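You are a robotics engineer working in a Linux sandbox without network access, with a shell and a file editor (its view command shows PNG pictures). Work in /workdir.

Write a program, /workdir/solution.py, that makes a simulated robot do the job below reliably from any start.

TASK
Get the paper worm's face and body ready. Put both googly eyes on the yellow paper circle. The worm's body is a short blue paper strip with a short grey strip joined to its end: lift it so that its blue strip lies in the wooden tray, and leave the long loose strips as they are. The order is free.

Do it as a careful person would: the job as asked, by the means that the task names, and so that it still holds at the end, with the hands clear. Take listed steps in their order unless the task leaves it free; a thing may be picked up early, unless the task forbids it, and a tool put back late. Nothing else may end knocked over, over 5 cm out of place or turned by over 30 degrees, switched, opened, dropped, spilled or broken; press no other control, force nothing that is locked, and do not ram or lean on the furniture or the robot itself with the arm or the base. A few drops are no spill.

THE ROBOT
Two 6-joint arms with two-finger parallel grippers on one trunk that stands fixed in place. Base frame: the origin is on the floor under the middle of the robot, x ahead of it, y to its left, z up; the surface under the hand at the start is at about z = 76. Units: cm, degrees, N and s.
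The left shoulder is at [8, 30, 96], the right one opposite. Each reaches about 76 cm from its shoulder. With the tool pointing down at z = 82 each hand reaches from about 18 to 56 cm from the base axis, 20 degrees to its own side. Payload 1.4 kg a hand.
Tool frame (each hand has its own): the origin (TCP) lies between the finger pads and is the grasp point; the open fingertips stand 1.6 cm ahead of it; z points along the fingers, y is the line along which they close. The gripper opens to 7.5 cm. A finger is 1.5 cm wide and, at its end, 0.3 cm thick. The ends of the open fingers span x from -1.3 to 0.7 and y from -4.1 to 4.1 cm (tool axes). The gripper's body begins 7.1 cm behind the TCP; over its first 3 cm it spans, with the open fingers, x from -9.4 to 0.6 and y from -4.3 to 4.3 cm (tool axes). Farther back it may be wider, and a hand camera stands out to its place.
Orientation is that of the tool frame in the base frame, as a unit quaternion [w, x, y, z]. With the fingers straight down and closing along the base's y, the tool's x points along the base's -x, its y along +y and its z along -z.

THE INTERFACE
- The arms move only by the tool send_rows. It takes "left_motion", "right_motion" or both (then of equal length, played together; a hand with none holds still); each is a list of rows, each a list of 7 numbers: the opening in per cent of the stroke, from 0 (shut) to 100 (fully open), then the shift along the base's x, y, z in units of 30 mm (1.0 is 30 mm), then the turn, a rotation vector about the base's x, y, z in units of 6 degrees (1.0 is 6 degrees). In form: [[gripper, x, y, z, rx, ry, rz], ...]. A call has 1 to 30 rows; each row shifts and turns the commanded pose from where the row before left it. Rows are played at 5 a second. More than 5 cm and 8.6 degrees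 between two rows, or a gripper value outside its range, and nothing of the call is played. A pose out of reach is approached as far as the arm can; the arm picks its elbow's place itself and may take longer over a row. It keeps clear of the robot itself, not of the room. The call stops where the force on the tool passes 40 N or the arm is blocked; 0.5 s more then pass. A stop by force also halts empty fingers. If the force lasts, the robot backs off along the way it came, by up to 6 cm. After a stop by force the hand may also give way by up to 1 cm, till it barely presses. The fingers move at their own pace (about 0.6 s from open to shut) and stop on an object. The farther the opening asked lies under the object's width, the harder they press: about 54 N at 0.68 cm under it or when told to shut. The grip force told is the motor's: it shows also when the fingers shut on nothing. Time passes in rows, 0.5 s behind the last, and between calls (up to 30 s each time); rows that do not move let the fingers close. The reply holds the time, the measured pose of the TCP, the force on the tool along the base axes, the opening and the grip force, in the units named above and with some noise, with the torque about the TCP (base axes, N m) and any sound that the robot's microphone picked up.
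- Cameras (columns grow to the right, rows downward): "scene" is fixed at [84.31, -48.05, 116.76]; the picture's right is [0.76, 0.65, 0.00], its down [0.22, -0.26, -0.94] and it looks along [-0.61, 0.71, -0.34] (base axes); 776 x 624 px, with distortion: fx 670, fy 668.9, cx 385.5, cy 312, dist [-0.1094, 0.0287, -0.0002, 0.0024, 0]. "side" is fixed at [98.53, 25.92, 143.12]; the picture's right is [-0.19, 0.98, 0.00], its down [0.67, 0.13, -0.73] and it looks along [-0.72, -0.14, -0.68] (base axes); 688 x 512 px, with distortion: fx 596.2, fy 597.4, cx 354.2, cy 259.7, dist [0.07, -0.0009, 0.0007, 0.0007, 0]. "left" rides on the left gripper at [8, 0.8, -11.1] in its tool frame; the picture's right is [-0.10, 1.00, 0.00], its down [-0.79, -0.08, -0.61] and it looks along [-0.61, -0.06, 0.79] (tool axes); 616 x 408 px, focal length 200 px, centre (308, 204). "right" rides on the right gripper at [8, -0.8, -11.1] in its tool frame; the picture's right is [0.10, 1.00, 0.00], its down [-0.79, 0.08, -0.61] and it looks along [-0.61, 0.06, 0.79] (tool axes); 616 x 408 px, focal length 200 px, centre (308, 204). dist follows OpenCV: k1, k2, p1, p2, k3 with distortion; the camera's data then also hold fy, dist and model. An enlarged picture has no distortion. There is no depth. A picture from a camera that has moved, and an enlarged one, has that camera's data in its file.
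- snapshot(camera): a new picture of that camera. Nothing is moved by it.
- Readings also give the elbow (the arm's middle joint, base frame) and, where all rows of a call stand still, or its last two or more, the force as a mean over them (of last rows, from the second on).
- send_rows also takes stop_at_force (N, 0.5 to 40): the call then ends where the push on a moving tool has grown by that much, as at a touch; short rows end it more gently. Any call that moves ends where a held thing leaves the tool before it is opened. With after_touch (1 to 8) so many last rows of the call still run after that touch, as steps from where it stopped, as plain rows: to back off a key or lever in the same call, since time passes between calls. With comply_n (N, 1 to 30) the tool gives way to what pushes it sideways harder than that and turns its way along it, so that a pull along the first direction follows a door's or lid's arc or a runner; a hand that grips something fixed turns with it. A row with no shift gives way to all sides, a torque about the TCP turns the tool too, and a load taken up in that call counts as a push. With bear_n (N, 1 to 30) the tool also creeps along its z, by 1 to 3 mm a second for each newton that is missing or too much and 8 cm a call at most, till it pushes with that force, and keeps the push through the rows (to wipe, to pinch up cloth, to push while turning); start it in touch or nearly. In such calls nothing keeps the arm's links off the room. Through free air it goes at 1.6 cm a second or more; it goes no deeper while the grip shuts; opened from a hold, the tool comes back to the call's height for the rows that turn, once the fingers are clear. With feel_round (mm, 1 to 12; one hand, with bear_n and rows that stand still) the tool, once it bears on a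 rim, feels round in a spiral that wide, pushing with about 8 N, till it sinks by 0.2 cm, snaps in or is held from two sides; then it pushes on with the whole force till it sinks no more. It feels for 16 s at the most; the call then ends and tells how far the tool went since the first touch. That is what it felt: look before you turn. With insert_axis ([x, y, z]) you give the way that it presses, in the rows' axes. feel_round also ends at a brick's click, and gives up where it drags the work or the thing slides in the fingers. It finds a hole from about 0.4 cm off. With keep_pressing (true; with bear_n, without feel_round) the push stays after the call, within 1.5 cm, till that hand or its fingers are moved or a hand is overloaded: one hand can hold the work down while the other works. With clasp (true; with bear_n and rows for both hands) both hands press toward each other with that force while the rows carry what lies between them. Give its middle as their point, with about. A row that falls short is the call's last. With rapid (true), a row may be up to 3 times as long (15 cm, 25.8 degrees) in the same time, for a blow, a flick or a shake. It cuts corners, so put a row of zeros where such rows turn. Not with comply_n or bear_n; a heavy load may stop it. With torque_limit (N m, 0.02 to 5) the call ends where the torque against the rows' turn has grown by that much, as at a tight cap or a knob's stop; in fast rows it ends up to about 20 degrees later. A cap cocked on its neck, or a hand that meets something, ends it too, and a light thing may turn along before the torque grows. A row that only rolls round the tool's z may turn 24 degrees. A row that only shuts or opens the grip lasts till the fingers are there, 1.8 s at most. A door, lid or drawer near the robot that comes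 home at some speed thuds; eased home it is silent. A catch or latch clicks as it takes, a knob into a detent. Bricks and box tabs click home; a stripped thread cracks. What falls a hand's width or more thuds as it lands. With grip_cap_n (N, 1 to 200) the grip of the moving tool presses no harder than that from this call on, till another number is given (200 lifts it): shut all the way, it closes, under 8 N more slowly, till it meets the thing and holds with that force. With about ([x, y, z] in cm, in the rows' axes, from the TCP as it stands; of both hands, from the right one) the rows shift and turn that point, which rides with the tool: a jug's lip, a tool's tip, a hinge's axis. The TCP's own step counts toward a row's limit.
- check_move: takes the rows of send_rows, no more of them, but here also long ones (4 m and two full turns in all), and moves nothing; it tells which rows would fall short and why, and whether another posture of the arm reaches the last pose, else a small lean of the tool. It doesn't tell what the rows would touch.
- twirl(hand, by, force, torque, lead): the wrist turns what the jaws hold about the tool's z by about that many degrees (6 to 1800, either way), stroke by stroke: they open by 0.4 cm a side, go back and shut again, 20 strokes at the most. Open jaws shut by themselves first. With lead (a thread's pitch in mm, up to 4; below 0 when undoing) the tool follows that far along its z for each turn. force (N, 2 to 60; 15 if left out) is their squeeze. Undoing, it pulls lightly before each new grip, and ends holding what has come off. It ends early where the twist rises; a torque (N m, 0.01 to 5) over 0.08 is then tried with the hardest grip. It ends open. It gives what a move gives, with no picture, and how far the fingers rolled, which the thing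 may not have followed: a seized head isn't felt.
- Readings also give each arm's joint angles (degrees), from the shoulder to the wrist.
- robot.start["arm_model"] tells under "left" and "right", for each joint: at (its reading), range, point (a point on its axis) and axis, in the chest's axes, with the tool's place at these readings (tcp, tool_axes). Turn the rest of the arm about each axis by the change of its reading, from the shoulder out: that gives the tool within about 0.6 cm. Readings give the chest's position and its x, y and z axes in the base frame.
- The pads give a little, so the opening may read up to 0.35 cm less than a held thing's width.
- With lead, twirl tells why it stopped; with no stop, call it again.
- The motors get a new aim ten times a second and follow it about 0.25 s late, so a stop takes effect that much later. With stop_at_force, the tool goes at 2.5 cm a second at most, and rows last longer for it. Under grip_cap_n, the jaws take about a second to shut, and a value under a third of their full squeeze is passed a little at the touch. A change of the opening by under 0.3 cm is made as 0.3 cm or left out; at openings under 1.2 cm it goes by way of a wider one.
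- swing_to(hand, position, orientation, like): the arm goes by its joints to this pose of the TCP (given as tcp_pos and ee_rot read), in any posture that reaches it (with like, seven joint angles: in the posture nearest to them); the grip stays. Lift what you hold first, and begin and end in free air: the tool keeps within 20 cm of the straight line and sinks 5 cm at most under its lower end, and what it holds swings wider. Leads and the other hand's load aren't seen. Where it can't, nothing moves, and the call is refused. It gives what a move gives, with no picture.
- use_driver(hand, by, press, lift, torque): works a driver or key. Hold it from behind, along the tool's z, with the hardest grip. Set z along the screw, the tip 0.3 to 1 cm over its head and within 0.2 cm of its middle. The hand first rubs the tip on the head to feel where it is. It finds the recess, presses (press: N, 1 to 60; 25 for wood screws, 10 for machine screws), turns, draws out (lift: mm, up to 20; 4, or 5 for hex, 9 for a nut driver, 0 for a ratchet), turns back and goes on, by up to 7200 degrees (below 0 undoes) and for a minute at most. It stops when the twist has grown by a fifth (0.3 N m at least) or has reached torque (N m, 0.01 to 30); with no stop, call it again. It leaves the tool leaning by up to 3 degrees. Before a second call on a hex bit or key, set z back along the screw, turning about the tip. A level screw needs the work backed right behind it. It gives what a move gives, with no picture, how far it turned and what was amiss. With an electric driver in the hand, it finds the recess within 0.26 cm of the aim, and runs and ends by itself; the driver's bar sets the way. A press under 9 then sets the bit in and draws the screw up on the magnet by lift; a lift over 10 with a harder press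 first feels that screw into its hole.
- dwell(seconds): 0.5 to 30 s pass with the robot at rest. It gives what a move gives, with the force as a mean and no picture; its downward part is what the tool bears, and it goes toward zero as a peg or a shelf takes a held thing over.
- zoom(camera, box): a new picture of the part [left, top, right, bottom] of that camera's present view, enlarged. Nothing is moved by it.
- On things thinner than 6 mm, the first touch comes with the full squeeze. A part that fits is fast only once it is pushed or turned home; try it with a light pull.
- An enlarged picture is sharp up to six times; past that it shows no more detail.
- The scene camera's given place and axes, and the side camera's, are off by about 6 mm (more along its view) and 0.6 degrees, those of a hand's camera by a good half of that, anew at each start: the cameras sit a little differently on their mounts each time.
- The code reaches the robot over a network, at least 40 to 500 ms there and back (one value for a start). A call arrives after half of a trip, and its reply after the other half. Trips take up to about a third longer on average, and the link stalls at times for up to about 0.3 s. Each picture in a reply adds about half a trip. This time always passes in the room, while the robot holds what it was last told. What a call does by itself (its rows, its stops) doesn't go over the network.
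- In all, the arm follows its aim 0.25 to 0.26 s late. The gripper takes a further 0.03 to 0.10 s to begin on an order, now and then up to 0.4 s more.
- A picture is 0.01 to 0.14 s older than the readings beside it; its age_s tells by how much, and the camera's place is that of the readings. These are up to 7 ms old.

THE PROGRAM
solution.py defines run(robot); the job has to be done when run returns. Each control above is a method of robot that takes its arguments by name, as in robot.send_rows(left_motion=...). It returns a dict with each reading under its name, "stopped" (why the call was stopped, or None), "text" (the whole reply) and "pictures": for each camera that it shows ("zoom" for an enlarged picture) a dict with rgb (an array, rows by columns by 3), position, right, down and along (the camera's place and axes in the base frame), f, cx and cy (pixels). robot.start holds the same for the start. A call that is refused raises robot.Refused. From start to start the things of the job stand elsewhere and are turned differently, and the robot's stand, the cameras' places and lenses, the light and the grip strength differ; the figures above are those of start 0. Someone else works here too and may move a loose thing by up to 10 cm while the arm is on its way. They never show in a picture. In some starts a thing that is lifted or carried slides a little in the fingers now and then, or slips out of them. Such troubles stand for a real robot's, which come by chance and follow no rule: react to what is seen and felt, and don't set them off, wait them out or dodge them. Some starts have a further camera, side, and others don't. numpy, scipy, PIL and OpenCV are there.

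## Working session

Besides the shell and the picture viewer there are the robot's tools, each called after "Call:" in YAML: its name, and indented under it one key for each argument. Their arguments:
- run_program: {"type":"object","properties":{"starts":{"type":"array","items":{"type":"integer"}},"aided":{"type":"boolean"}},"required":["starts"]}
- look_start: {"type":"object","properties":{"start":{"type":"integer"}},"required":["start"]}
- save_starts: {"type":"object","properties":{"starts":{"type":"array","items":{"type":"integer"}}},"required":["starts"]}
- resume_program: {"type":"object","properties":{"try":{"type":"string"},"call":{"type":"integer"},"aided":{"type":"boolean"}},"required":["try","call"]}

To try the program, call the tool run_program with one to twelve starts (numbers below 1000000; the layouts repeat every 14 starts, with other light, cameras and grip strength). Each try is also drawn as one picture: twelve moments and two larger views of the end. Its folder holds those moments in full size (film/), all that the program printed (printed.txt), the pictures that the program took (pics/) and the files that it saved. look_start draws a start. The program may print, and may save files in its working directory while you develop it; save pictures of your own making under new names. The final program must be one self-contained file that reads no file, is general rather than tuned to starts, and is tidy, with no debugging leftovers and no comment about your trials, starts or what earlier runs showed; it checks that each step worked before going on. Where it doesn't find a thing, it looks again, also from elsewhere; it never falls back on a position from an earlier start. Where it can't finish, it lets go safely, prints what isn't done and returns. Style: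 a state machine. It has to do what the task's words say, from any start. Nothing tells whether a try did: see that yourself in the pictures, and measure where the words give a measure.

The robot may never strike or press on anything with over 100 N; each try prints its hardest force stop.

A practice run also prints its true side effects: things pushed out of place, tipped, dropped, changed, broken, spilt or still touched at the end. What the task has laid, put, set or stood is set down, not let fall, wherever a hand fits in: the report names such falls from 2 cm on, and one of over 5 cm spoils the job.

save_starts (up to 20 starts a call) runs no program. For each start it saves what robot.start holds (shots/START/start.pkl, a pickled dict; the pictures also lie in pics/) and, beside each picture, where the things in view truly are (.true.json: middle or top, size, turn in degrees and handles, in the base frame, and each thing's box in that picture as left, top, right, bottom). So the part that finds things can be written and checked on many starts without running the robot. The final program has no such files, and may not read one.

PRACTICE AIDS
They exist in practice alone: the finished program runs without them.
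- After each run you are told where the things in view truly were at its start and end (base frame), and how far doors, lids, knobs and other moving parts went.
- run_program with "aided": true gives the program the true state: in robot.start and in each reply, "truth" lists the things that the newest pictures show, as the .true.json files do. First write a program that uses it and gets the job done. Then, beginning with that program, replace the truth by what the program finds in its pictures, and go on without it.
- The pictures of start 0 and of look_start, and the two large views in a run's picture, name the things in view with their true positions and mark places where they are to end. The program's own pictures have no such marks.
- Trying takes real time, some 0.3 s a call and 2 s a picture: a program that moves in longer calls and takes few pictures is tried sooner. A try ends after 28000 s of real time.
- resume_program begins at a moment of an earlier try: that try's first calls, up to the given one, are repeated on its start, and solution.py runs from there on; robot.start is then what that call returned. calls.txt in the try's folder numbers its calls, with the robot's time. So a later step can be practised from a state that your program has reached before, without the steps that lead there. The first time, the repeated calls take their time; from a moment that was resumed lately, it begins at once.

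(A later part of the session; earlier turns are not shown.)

View /workdir/v/a.png

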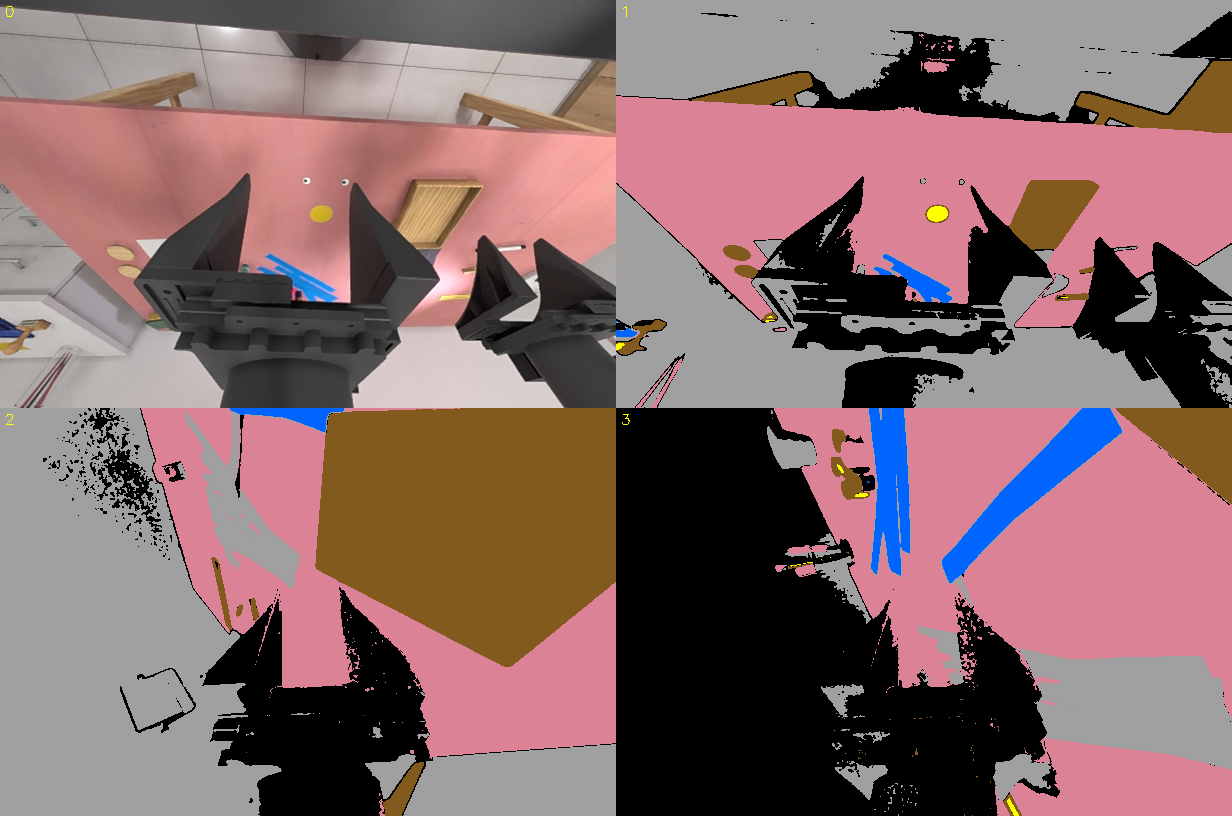

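```bash
cd /workdir; ls; cat src/a_head.py; cat src/b_vision.py
```

```text
col.py
devlib.py
exp.py
fr.py
kin.py
mont.py
pics
pnp0.py
pnp1.py
pnp2.py
runs
shots
solution.py
src
start0
summ.py
tv.py
tv2.py
v
"""Puts the paper worm's body into the tray and both googly eyes on the yellow circle.

Lengths are in cm, and all places are in the robot's base frame.
"""
import itertools

import cv2
import numpy as np
from scipy.optimize import least_squares
from scipy.spatial.transform import Rotation

TABLE_Z = 76.0
CIRCLE_RADIUS = 2.7
EYE_RADIUS = 0.75
TRAY_HALF = np.array([10.0, 7.0])
TRAY_WALL = 0.8
TRAY_RIM_Z = TABLE_Z + 2.5
TRAY_FLOOR_Z = TABLE_Z + 0.5
STRIP_LENGTH = 18.5
STRIP_WIDTH = 2.8
UP = np.array([0.0, 0.0, 1.0])


# ---------------------------------------------------------------- geometry

def at_height(xy, z):
    xy = np.asarray(xy, float)[..., :2]
    return np.concatenate([xy, np.broadcast_to(z, xy.shape[:-1])[..., None]], axis=-1)


def direction(degrees):
    return np.array([np.cos(np.radians(degrees)), np.sin(np.radians(degrees))])


def heading_of(vector):
    return float(np.degrees(np.arctan2(vector[1], vector[0])))


def wrap(degrees, period=360.0):
    return (degrees + period / 2) % period - period / 2


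def turn_matrix(rotation_vector):
    return cv2.Rodrigues(np.asarray(rotation_vector, float))[0]


def turn_between(start, end):
    return Rotation.from_matrix(end @ start.T).as_rotvec()


def to_local(points, pose):
    """Points on the table as seen from a pose (x, y, heading)."""
    offset = np.asarray(points, float)[..., :2] - pose[:2]
    return np.stack([offset @ direction(pose[2]), offset @ direction(pose[2] + 90)], axis=-1)


def to_table(points, pose):
    points = np.asarray(points, float)
    return (np.asarray(pose[:2]) + points[..., :1] * direction(pose[2])
            + points[..., 1:2] * direction(pose[2] + 90))


def hand_axes(heading=0.0, lean=0.0, roll=0.0):
    """Tool axes: fingers down, rolled about themselves, then leant out toward the heading."""
    turn = Rotation.from_euler("ZYZ", [heading, -lean, roll], degrees=True)
    return turn.as_matrix() @ np.diag([-1.0, 1.0, -1.0])


# ---------------------------------------------------------------- pictures

def grow(mask, pixels):
    kernel = cv2.getStructuringElement(cv2.MORPH_ELLIPSE, (2 * pixels + 1,) * 2)
    return cv2.dilate(mask.astype(np.uint8), kernel) > 0


def tidy(mask):
    kernel = np.ones((3, 3), np.uint8)
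    return cv2.morphologyEx(mask.astype(np.uint8), cv2.MORPH_OPEN, kernel) > 0


def blobs(mask, least_pixels):
    """The connected parts of a mask, largest first."""
    count, labels, stats, _ = cv2.connectedComponentsWithStats(mask.astype(np.uint8))
    for index in sorted(range(1, count), key=lambda i: -stats[i, cv2.CC_STAT_AREA])[:60]:
        if stats[index, cv2.CC_STAT_AREA] >= least_pixels:
            yield labels == index


def pixels_of(mask):
    return np.argwhere(mask)[:, ::-1].astype(float)


def thin_out(points, most):
    return points[np.linspace(0, len(points) - 1, min(most, len(points))).astype(int)]


def outline(blob, beside=None):
    """Points on a blob's outer edge, off the picture's frame and next to the mask `beside`."""
    contours, _ = cv2.findContours(blob.astype(np.uint8), cv2.RETR_EXTERNAL, cv2.CHAIN_APPROX_NONE)
    points = max(contours, key=len)[:, 0].astype(float)
    tangent = np.roll(points, -2, axis=0) - np.roll(points, 2, axis=0)
    outward = tangent[:, ::-1] * [-1, 1] / (np.linalg.norm(tangent, axis=1, keepdims=True) + 1e-9)
    size = np.array(blob.shape[::-1])
    keep = np.all((points > 2) & (points < size - 3), axis=1)
    if beside is not None:
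        for distance in (3, 5):
            probe = np.clip(np.round(points + distance * outward), 0, size - 1).astype(int)
            keep &= beside[probe[:, 1], probe[:, 0]]
    return (points + 0.45 * outward)[keep]


class View:
    """A picture without distortion, its colour classes and the camera's place."""

    def __init__(self, picture):
        self.f = float(picture["f"])
        self.centre = np.array([picture["cx"], picture["cy"]], float) - 0.5
        self.position = np.array(picture["position"], float)
        axes = np.array([picture["right"], picture["down"], picture["along"]], float).T
        self.axes = Rotation.from_matrix(axes).as_matrix()
        rgb = np.ascontiguousarray(picture["rgb"])
        if picture.get("dist") is not None:
            ideal = np.array([[self.f, 0, self.centre[0]], [0, self.f, self.centre[1]], [0, 0, 1]])
            real = ideal.copy()
            real[1, 1] = picture.get("fy", self.f)
            rgb = cv2.undistort(rgb, real, np.array(picture["dist"], float), None, ideal)
        self.size = np.array(rgb.shape[1::-1])
        self.classify(cv2.GaussianBlur(rgb.astype(np.float32), (0, 0), 0.7) + 1)

    def classify(self, rgb):
        """Balances the colours on the pink table top, then sorts the pixels."""
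        red, green, blue = np.moveaxis(rgb, 2, 0)
        pink = (red > 90) & (red < 250) & (green < 0.74 * red) & (green - blue < 0.16 * red) \
            & (blue < 0.76 * red) & (green > 0.45 * red)
        self.table_level = 180.0
        if pink.mean() > 0.05:
            self.table_level = float(np.median(red[pink]))
            green = green * np.clip(0.62 / np.median((green / red)[pink]), 0.9, 1.1)
            blue = blue * np.clip(0.56 / np.median((blue / red)[pink]), 0.85, 1.15)
        self.light = (red + green + blue) / (3 * self.table_level)
        self.paleness = blue / red
        warmth = (green - blue) / red
        hue = (green - blue) / np.maximum(red - blue, 1)
        self.blue = (blue > red + 0.2 * self.table_level) & (blue > 1.45 * red) & (green > red)
        self.yellow = (warmth > 0.4) & (hue > 0.62) & (hue < 1.1) & (self.light > 0.15)
        self.wood = (hue > 0.33) & (hue < 0.72) & (blue < 0.66 * red) & (warmth > 0.14) \
            & (warmth < 0.52) & (self.light > 0.07)
        self.table = (hue < 0.33) & (green < 0.8 * red) & (self.light > 0.24) & ~self.blue
        self.grey = (green > 0.8 * red) & (blue > 0.8 * red) & (self.light > 0.3) & ~self.blue

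    def project(self, points):
        local = (np.asarray(points, float) - self.position) @ self.axes
        return self.centre + self.f * local[..., :2] / np.maximum(local[..., 2:], 0.1)

    def rays(self, pixels):
        """Directions in the camera's own axes."""
        return at_height((np.asarray(pixels, float) - self.centre) / self.f, 1.0)

    def ground(self, pixels, z=TABLE_Z):
        return meet_level(self.position, self.rays(pixels) @ self.axes.T, z)

    def contains(self, points, margin=3):
        pixels = self.project(points)
        return np.all((pixels > margin) & (pixels < self.size - 1 - margin), axis=-1)

    def sample(self, mask, points):
        pixels = np.clip(np.round(self.project(points)), 0, self.size - 1).astype(int)
        return mask[pixels[..., 1], pixels[..., 0]] & self.contains(points, 0)


def meet_level(origin, rays, z):
    reach = (z - origin[2]) / np.minimum(rays[..., 2], -1e-3)
    return origin[:2] + reach[..., None] * rays[..., :2]


def in_work_area(xy):
    return (xy[..., 0] > 8) & (xy[..., 0] < 95) & (np.abs(xy[..., 1] - 8) < 58)


class Sighting:
    """A thing in one view: where it stands, and the picture points that show it."""

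    def __init__(self, view, pose, pixels, whole=True):
        self.view = view
        self.pose = np.array(pose, float)
        self.pixels = pixels
        self.whole = whole


def fit_ring(points):
    middle = points.mean(axis=0)
    offset = points - middle
    a, b, c = np.linalg.lstsq(at_height(2 * offset, 1.0), (offset ** 2).sum(axis=1), rcond=None)[0]
    start = [*(middle + [a, b]), np.sqrt(max(c + a * a + b * b, 1e-6))]
    fit = least_squares(lambda p: np.linalg.norm(points - p[:2], axis=1) - p[2], start,
                        loss="soft_l1", f_scale=0.1)
    return fit.x[:2], fit.x[2], float(np.median(np.abs(fit.fun)))


def find_circle(view):
    for blob in blobs(tidy(view.yellow), 40):
        edge = thin_out(outline(blob, view.table), 60)
        if len(edge) < 14:
            continue
        points = view.ground(edge)
        if not in_work_area(points).all():
            continue
        centre, radius, misfit = fit_ring(points)
        sectors = {int(heading_of(p - centre) // 30) for p in points}
        if 0.72 < radius / CIRCLE_RADIUS < 1.35 and misfit < 0.09 * radius and len(sectors) >= 7:
            return Sighting(view, centre, edge, len(sectors) >= 10)
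    return None


def find_eyes(view):
    """Small pale discs with a dark pupil, lying on the table or the circle."""
    ground = view.table | view.yellow
    found = []
    pale = (view.paleness > 0.74) & (view.light > 0.3) & ~view.blue
    dark = view.light < 0.42 * cv2.medianBlur(np.uint8(np.clip(view.light, 0, 2) * 120), 41) / 120
    for blob in blobs(pale | (dark & ~view.blue), 14):
        points = pixels_of(blob)
        if len(points) > 40000 or not in_work_area(view.ground(points.mean(axis=0))):
            continue
        hull = cv2.convexHull(points.astype(np.int32))
        disc = cv2.fillConvexPoly(np.zeros(blob.shape, np.uint8), hull, 1) > 0
        edge = outline(disc)
        if len(edge) < 10:
            continue
        centre, radius, misfit = fit_ring(view.ground(thin_out(edge, 40), TABLE_Z + 0.1))
        if not (0.62 < radius / EYE_RADIUS < 1.4 and misfit < 0.2 * radius):
            continue
        around = grow(disc, 4) & ~grow(disc, 2)
        darkest, brightest = np.percentile(view.light[disc], [4, 92])
        if ground[around].mean() > 0.7 and darkest < 0.6 * brightest and pale[disc].mean() > 0.3:
            middle = view.project(at_height(centre, TABLE_Z + 0.1))
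            found.append(Sighting(view, centre, middle[None]))
    return found


def tray_corners(pose, inset=0.0):
    return to_table(np.array([[1, 1], [-1, 1], [-1, -1], [1, -1]]) * (TRAY_HALF - inset), pose)


def tray_misfit(pose, origin, rays):
    """How far each ray passes outside the tray's silhouette, as an angle."""
    corners = tray_corners(pose, 0.08)
    low = at_height(corners, TABLE_Z + 0.08) - origin
    high = at_height(corners, TRAY_RIM_Z - 0.08) - origin
    box = np.concatenate([low, high])
    starts = np.concatenate([low, high, low])
    ends = np.concatenate([np.roll(low, 1, axis=0), np.roll(high, 1, axis=0), high])
    normals = np.cross(starts, ends)
    normals /= np.linalg.norm(normals, axis=1, keepdims=True)
    normals *= -np.sign(normals @ box.mean(axis=0))[:, None]
    on_silhouette = (normals @ box.T).max(axis=1) < 1e-6
    if not on_silhouette.any():
        return np.ones(len(rays))
    return (rays @ normals[on_silhouette].T).max(axis=1) / np.linalg.norm(rays, axis=1)


def find_tray(view):
    for blob in itertools.islice(blobs(tidy(view.wood), 500), 5):
        inside = view.ground(thin_out(pixels_of(blob), 500), TABLE_Z + 1.5)
        edge = thin_out(outline(blob, view.table), 120)
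        if in_work_area(inside).mean() < 0.95 or len(edge) < 40:
            continue
        if not 110 < cv2.contourArea(cv2.convexHull(inside.astype(np.float32))) < 900:
            continue
        rays = view.rays(edge) @ view.axes.T
        inner = view.rays(thin_out(pixels_of(blob), 40)) @ view.axes.T
        distance = np.linalg.norm(at_height(inside.mean(axis=0), TABLE_Z) - view.position)

        def misfit(pose):
            spill = np.maximum(tray_misfit(pose, view.position, inner), 0)
            return distance * np.r_[tray_misfit(pose, view.position, rays), spill]

        middle = cv2.minAreaRect(inside.astype(np.float32))[0]
        fit = min((least_squares(misfit, [*middle, heading], loss="soft_l1", f_scale=0.3,
                                 x_scale=[1, 1, 5], max_nfev=25) for heading in (0, 45, 90, 135)),
                  key=lambda result: result.cost)
        if np.median(np.abs(fit.fun[:len(edge)])) < 1.3:
            whole = view.contains(at_height(tray_corners(fit.x), TRAY_RIM_Z)).all()
            return Sighting(view, fit.x, edge, whole)
    return None


def find_body(view):
    """The short blue strip: its outline, its free end and the end joined to the grey strip."""
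    for blob in itertools.islice(blobs(tidy(view.blue), 120), 6):
        edge = outline(blob)
        if len(edge) < 40:
            continue
        points = view.ground(edge, TABLE_Z + 0.2)
        if not in_work_area(points).all():
            continue
        corners = cv2.boxPoints(cv2.minAreaRect(points.astype(np.float32))).astype(float)
        long_side, short_side = sorted([corners[1] - corners[0], corners[2] - corners[1]],
                                       key=np.linalg.norm, reverse=True)
        length, width = np.linalg.norm(long_side), np.linalg.norm(short_side)
        if not (0.72 < length / STRIP_LENGTH < 1.28 and 1.2 < width < 6.5):
            continue
        pose = np.array([*corners.mean(axis=0), heading_of(long_side)])
        beside = np.array([[x, y] for x in np.linspace(-2.6, -0.2, 5) + length / 2
                           for y in np.linspace(2.5, 8, 8)])
        grey = [view.sample(view.grey | (view.light < 0.3) & (view.paleness > 0.8),
                            at_height(to_table(sign * beside, pose), TABLE_Z + 0.4)).mean()
                for sign in (1, -1)]
        if grey[1] > grey[0]:
            pose[2] = wrap(pose[2] + 180)
        local = to_local(points, pose)
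        ends, clear = [], []
        for sign in (-1, 1):
            near_end = sign * local[:, 0] > length / 2 - 2.5
            pair = [local[near_end][np.argmax(local[near_end] @ [sign, side])] for side in (-.8, .8)]
            end = np.mean(pair, axis=0)
            beyond = to_table(end + [[sign * 0.5, -0.6], [sign * 0.5, 0.6]], pose)
            ends.append(to_table(end, pose))
            clear.append(view.sample(view.table, at_height(beyond, TABLE_Z + 0.2)).all())
        pose = [*np.mean(ends, axis=0), heading_of(ends[1] - ends[0])]
        body = Sighting(view, pose, edge, all(clear))
        body.end_pixels = view.project(at_height(np.array(ends), TABLE_Z + 0.2))
        body.end_is_clear = clear
        body.grey_contrast = abs(grey[0] - grey[1])
        return body
    return None


def fingertip_points(opening):
    """The corners of the two fingertips that face the hand's camera, in the tool frame."""
    return np.array([[0.35, side * (opening / 2 + 0.13), 1.6] for side in (-1, 1)])


def find_fingertips(view, expected_pixels, reach):
    """The topmost points of the two dark fingers, where they stand out against what is behind."""
    tips = []
    for column, row in expected_pixels:
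        left, top = int(column - reach), int(row - reach)
        window = view.light[max(top, 0):top + 3 * reach, max(left, 0):left + 2 * reach]
        if window.shape != (3 * reach, 2 * reach):
            return None
        finger, behind = np.percentile(window, 5), np.percentile(window[:reach // 2], 20)
        if behind < 2 * finger:
            return None
        window = cv2.resize(window, None, fx=4, fy=4, interpolation=cv2.INTER_LINEAR)
        dark = next(blobs(window < 0.55 * finger + 0.45 * behind, 100), None)
        if dark is None or dark[0].any() or not dark[-1].any():
            return None
        points = pixels_of(dark)
        cap = points[points[:, 1] <= points[:, 1].min() + 0.6 * reach]
        tips.append((np.array([cap[:, 0].mean(), points[:, 1].min()]) - 1.5) / 4 + [left, top])
    return np.array(tips)
```

```bash
cd /workdir; cat kin.py; echo ------; cat devlib.py; echo ------; cat exp.py; echo -----; cat pnp2.py; echo ----; cat tv.py; echo ----; cat col.py; cat mont.py
```

```text
import numpy as np, pickle
from scipy.spatial.transform import Rotation as Rot
from scipy.optimize import least_squares
from devlib import orient, DOWN
d=pickle.load(open('shots/0/start.pkl','rb'))
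CH=np.array([0,0,96.])
def fk(h,q):
    m=d['arm_model'][h];R=np.eye(3);t=np.zeros(3)
    for i in range(7):
        a=np.array(m['axis'][i])
        if not a.any(): continue
        Ri=Rot.from_rotvec(a/np.linalg.norm(a)*np.radians(q[i]-m['at'][i])).as_matrix();p=np.array(m['point'][i])
        t=t+R@(p-Ri@p);R=R@Ri
    return R@m['tcp']+t+CH, R@np.array(m['tool_axes']).T
IDX=[0,1,3,4,5,6]
def ik(h,p,R,q0=None):
    m=d['arm_model'][h];rg=np.array(m['range'])[IDX]
    def full(x):
        q=np.zeros(7);q[IDX]=x;return q
    def res(x):
        P,M=fk(h,full(x));return np.r_[P-p,Rot.from_matrix(M@R.as_matrix().T).as_rotvec()*30]
    x0=np.array(m['at'])[IDX] if q0 is None else np.clip(q0[IDX],rg[:,0]+.1,rg[:,1]-.1)
    o=least_squares(res,x0,bounds=(rg[:,0],rg[:,1]),max_nfev=60)
    return full(o.x),np.linalg.norm(o.fun)
if __name__=='__main__':
    for name,e in [('s7',(58.7,5.4)),('s4',(58.7,15.4)),('s0',(53.7,10.4)),('s13',(48.7,5.4))]:
        for s in (3,6,9,12):
            p=np.array([e[0]+s,e[1]+s*.11,77.6]);out=[]
            for tilt in range(0,61,5):
                q,r=ik('left',p,orient(0,tilt,6))
                if r<.05 and q[3]>12: out.append(('edge',tilt,q.round()));break
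            for az in (-90,-70,-50,-30):
              for roll in(90,-90):
                for tilt in range(40,66,5):
                    q,r=ik('left',p,orient(roll,tilt,az))
                    if r<.05 and q[3]>12: out.append(('face',az,roll,tilt));break
            print(name,s,out)
------
import numpy as np, cv2
from scipy.spatial.transform import Rotation as Rot
np.set_printoptions(precision=2,suppress=True,linewidth=200)
DOWN=Rot.from_quat([0,1,0,0])
def orient(yaw=0,tilt=0,heading=0):
    return Rot.from_euler('z',heading,degrees=True)*Rot.from_euler('y',-tilt,degrees=True)*Rot.from_euler('z',yaw,degrees=True)*DOWN
def proj(p,P):
    d=np.array(P,float)-p['position']
    return np.array([p['cx']+p['f']*d@p['right']/(d@p['along']),p['cy']+p['f']*d@p['down']/(d@p['along'])])
class Bot:
    def __init__(s,robot):
        s.r=robot; s.last=robot.start; s.grip={'left':100,'right':100}; s.cams=dict(robot.start.get('pictures',{}))
    def pos(s,h): return np.array(s.last[h+'_tcp_pos'])
    def rot(s,h):
        q=s.last[h+'_ee_rot']; return Rot.from_quat([*q[1:],q[0]])
    def show(s,h,tag=''):
        l=s.last
        print(tag,'t',l['t'],s.pos(h),'rot',np.degrees((s.rot(h)*DOWN.inv()).as_rotvec()),'F',l[h+'_wrist_force'],l.get(h+'_mean force'),'w',l[h+'_gripper_width'],l[h+'_grasp_force'],l['stopped'],[k+':'+str(v) for k,v in l.items() if not(k.startswith(('left_','right_','chest','left joints','right joints')) or k in('t','text','truth','pictures','stopped','arm_model'))])
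    def rows(s,h,rows,**kw):
        s.last=s.r.send_rows(**{h+'_motion':[[float(x) for x in r] for r in rows]},**kw); return s.last
    def shift(s,h,d,rv=(0,0,0),step=2.5,turn=6,grip=None,settle=1,**kw):
        if grip is not None: s.grip[h]=grip/7.5*100
        d=np.array(d,float);rv=np.array(rv,float)
        n=int(max(1,np.ceil(np.linalg.norm(d)/step),np.ceil(np.linalg.norm(rv)/turn)))
        rows=[[s.grip[h],*(d/n/3),*(rv/n/6)]]*n+[[s.grip[h],0,0,0,0,0,0]]*settle
        for i in range(0,len(rows),30): 
            s.rows(h,rows[i:i+30],**kw)
            if s.last['stopped']: break
    def goto(s,h,p,R=None,**kw):
        rv=np.degrees((R*s.rot(h).inv()).as_rotvec()) if R is not None else (0,0,0)
        s.shift(h,np.array(p)-s.pos(h),rv,**kw)
    def close(s,h,w,n=4,**kw):
        s.grip[h]=w/7.5*100; s.rows(h,[[s.grip[h],0,0,0,0,0,0]]*n,**kw)
    def zoomat(s,cam,P,w):
        p=s.cams[cam];u=proj(p,P);H,W=p['rgb'].shape[:2]
        w=w*p['f']/np.linalg.norm(np.array(P)-p['position'])
        b=[int(np.clip(u[0]-w,0,W-10)),int(np.clip(u[1]-w*.75,0,H-10)),int(np.clip(u[0]+w,10,W)),int(np.clip(u[1]+w*.75,10,H))]
        return s.r.zoom(camera=cam,box=b)
    def truth(s,name,r=None):
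        return [t for t in (r or s.last)['truth'] if t['name']==name]
def run(robot):
    try: main(robot)
    finally: print('\n'+' '*1600+'.')
------
import pickle
def main(robot):
    b=Bot(robot);log=[];rng=np.random.default_rng(1)
    T={}
    for t in robot.start['truth']: T.setdefault(t['name'],[]).append(t)
    c=np.array(T['paper circle'][0]['centre']);tr=np.array([t for t in T['wooden tray'] if 'centre' in t][0]['centre'])
    cmd={h:[b.pos(h),b.rot(h)] for h in('left','right')}
    def go(h,p,R,pic=True,grip=None):
        P0,R0=cmd[h]
        b.shift(h,np.array(p)-P0,np.degrees((R*R0.inv()).as_rotvec()),grip=grip)
        cmd[h]=[np.array(p,float),R]
        e={'h':h,'cmd':(np.array(p,float),R.as_quat()),'last':{k:v for k,v in b.last.items() if k!='truth'}}
        if b.last['stopped'] or 'short' in b.last['text']: print(h,p,b.last['text'][-300:])
        if pic:
            r=robot.snapshot(camera=h);e['pic']=r['pictures'][h];e['truth']=r['truth']
        log.append(e)
    go('right',[30,-30,98],orient(),False)
    h='left'
    up=lambda p,z:np.array([p[0],p[1],z])
    go(h,up(c,95)+[0,10,0],orient(0,0,0))
    go(h,up(c,86)+[0,8,0],orient(0,0,0),grip=4)
    for i in range(6): go(h,up(c,86)+[0,8,0]+rng.normal(size=3)*1.5,Rot.from_rotvec(rng.normal(size=3)*.05)*orient(),False)
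    go(h,up(c,86)+[0,8,0],orient(0,0,45))
    go(h,up(c,86)+[0,8,0],orient(0,0,-45))
    go(h,up(c,86)+[0,8,0],orient(0,0,-90))
    go(h,up(tr,88)+[4,0,0],orient(90,45,-70))
    go(h,up(tr,88)+[4,0,0],orient(90,45,-20))
    go(h,up(tr,88)+[4,0,0],orient(90,45,20))
    go(h,up(tr,88)+[4,0,0],orient(0,20,0))
    go(h,up(c,88)+[15,14,0],orient(0,30,0))
    go(h,up(c,86)+[22,15,0],orient(90,50,-45))
    for i in range(6): go(h,up(c,86)+[20,15,0]+rng.normal(size=3)*1.2,Rot.from_rotvec(rng.normal(size=3)*.05)*orient(90,50,-45),False)
    go(h,[35,35,98],orient(),False)
    h='right'
    go(h,up(c,95)+[-8,0,0],orient(0,0,0))
    go(h,up(c,84)+[-5,-2,0],orient(0,0,0),grip=4)
    for i in range(6): go(h,up(c,86)+[-6,-2,0]+rng.normal(size=3)*1.2,Rot.from_rotvec(rng.normal(size=3)*.05)*orient(),False)
    go(h,up(c,84)+[-5,-2,0],orient(0,0,45))
    go(h,up(c,84)+[-5,-2,0],orient(0,0,90))
    go(h,up(c,90)+[-5,5,0],orient(0,20,60))
    pickle.dump({'log':log,'start':robot.start},open('log.pkl','wb'))
-----
from tv import *
import kin
for run,s in [('007_start4',4),('007_start3',3)]:
  D=pickle.load(open(f'runs/{run}/log.pkl','rb'));T=truth(s);kin.d=D['start']
  tt=T['wooden tray'][0];tp=np.array([*tt['centre'][:2],tt['yaw']]);cc=np.array(T['paper circle'][0]['centre'][:2]);E=np.array([e['centre'][:2] for e in T['googly eye']])
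  for h in('left','right'):
    L=[{'h':h,'last':D['start'],'pic':D['start']['pictures'][h]}]+[e for e in D['log'] if e['h']==h and 'pic' in e]
    O=[]
    for e in L:
        v=View(e['pic']);O.append((v,np.array(e['last'][h+'_joint angles']),find_circle(v),find_eyes(v),find_tray(v)))
    for mode in ['q','q+t','q+t+v']:
      def res(x,split=False):
        R=[]
        for i,(v,q,c,es,t) in enumerate(O):
            dq=np.zeros(7);dq[kin.IDX]=x[:6]
            P0,M0=kin.fk(h,q);P1,M1=kin.fk(h,q+dq);M=M1@M0.T
            y=x[15+6*i:21+6*i] if 'v' in mode else np.zeros(6)
            M=turn_matrix(np.radians(y[:3]))@M
            o=P1+M@(v.position-P0+M0@x[6:9])+(x[12:15] if 't' in mode else 0)+y[3:];A=M@turn_matrix(M0@np.radians(x[9:12]))@v.axes;r=[np.zeros(0)]
            if c: r.append((np.linalg.norm(meet_level(o,v.rays(c.pixels)@A.T,76.02)-cc,axis=1)-2.7)*.5)
            for e in es:
                k=np.argmin(np.linalg.norm(E-e.pose,axis=1));r.append(2*(meet_level(o,v.rays(e.pixels)@A.T,76.1)[0]-E[k]))
            if t: r.append(tray_misfit(tp,o,v.rays(t.pixels)@A.T)*20*.5)
            R.append(np.concatenate(r))
        if split: return R
        return np.concatenate(R+[x[:6]/4*.1,x[6:9]/.3*.1,x[9:12]/.3*.1,x[12:15]/2*.1,(x[15:].reshape(-1,6)/[.5,.5,.5,.3,.3,.3]*.1).ravel()])
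      o=least_squares(res,np.zeros(15+(6*len(O) if 'v' in mode else 0)),loss='soft_l1',f_scale=.1,max_nfev=15);x=o.x
      print(s,h,mode,'dq',x[:6],'cam',x[6:9],x[9:12],'t',x[12:15],'med',np.array([np.median(np.abs(r)) for r in res(x,True) if len(r)]))
      if 'v' in mode: print('    per view rms',np.sqrt((x[15:].reshape(-1,6)**2).mean(0)),'max',np.abs(x[15:].reshape(-1,6)).max(0))
----
import sys,pickle,time
exec(open('src/a_head.py').read()+open('src/b_vision.py').read())
from col import truth
np.set_printoptions(precision=2,suppress=True,linewidth=200)
def classimg(v):
    o=np.zeros((*v.size[::-1],3),np.uint8)
    for m,c in [(v.table,(150,130,220)),(v.grey,(160,160,160)),(v.wood,(30,90,130)),(v.yellow,(0,255,255)),(v.blue,(255,100,0))]: o[m]=c
    return o
if __name__=='__main__':
  for s in range(int(sys.argv[1]),int(sys.argv[2])):
    d=pickle.load(open(f'shots/{s}/start.pkl','rb'));T=truth(s);out=f'{s}'
    for cam in ['scene','side','left','right']:
        t0=time.time();v=View(d['pictures'][cam]);c=find_circle(v);e=find_eyes(v);t=find_tray(v)
        out+=f' | {cam[:2]} '+('c%.1f'%np.linalg.norm(c.pose-T['paper circle'][0]['centre'][:2]) if c else 'c--')
        out+=' e'+','.join('%.1f'%min(np.linalg.norm(x.pose-y['centre'][:2]) for y in T['googly eye']) for x in e)
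        tt=T['wooden tray'][0]
        out+=(' t%.1f/%.0f'%(np.linalg.norm(t.pose[:2]-tt['centre'][:2]),wrap(t.pose[2]-tt['yaw'],180)) if t else ' t--')
    print(out,'%.1fs'%(time.time()-t0))
----
import pickle,json,glob,numpy as np,cv2
np.set_printoptions(precision=2,suppress=True,linewidth=200)
def truth(s):
    T={}
    for f in glob.glob(f'shots/{s}/pics/*.true.json'):
        for t in json.load(open(f))['things']:
            if 'centre' in t: T.setdefault(t['name'],{})[tuple(t['centre'])]=t
    return {k:[v[c] for c in sorted(v)] for k,v in T.items()}
if __name__=='__main__':
  S={}
  for s in range(40):
    d=pickle.load(open(f'shots/{s}/start.pkl','rb'));T=truth(s)
    if 'side' not in d['pictures']: print('no side',s)
    for cam,p in d['pictures'].items():
        im=p['rgb'].astype(float);H,W=im.shape[:2]
        for t in json.load(open(f'shots/{s}/pics/000_{cam}.true.json'))['things']:
            if 'box' not in t: continue
            l,tp,r,b=t['box']
            if l<2 or tp<2 or r>W-3 or b>H-3: continue
            cx,cy=(l+r)//2,(tp+b)//2
            if t['name']=='paper circle':
                c=np.median(im[cy-2:cy+3,cx-2:cx+3].reshape(-1,3),0)
                if c[0]>c[2]*1.5:
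                    S.setdefault('yellow',[]).append(c)
                    c=np.median(np.r_[im[tp-2,l:r],im[b+2,l:r]],0); S.setdefault('table',[]).append(c)
            if t['name']=='wooden tray':
                c=np.median(im[cy-8:cy+9,cx-8:cx+9].reshape(-1,3),0)
                if c[0]>c[2]*1.3: S.setdefault('wood',[]).append(c)
            if t['name']=='googly eye' and r-l>=10:
                q=im[tp:b+1,l:r+1].reshape(-1,3);o=np.argsort(q[:,2])
                S.setdefault('white',[]).append(q[o[-4:]].mean(0));S.setdefault('pupil',[]).append(q[o[:3]].mean(0))
        m=(im[...,2]>im[...,0]+60)
        if m.sum()>200: S.setdefault('blue',[]).append(np.median(im[m],0))
  for k,v in S.items():
    v=np.array(v);R,G,B=v.T;pc=lambda x:np.percentile(x,[0,3,50,97,100])
    print(k,len(v),'max',pc(v.max(1)),'G/R',pc(G/(R+1)),'(G-B)/R',pc((G-B)/(R+1)),'(G-B)/(R-B)',pc((G-B)/(R-B+.1)))
import sys,cv2,numpy as np
def mont(files,out,cols,w,labels=None):
    ims=[]
    for i,f in enumerate(files):
        im=cv2.imread(f) if isinstance(f,str) else f
        if im is None: im=np.zeros((int(w*.75),w,3),np.uint8)
        im=cv2.resize(im,(w,int(im.shape[0]*w/im.shape[1])),interpolation=cv2.INTER_AREA if w<im.shape[1] else cv2.INTER_CUBIC)
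        cv2.putText(im,labels[i] if labels else str(i),(4,16),0,0.5,(0,255,255),1)
        ims.append(im)
    h=max(i.shape[0] for i in ims)
    ims=[np.pad(i,((0,h-i.shape[0]),(0,0),(0,0))) for i in ims]
    while len(ims)%cols: ims.append(np.zeros_like(ims[0]))
    cv2.imwrite(out,np.vstack([np.hstack(ims[i:i+cols]) for i in range(0,len(ims),cols)]))
if __name__=='__main__':
    fs=sys.argv[4:]
    mont(fs,sys.argv[1],int(sys.argv[2]),int(sys.argv[3]),[f[-28:] for f in fs])
```

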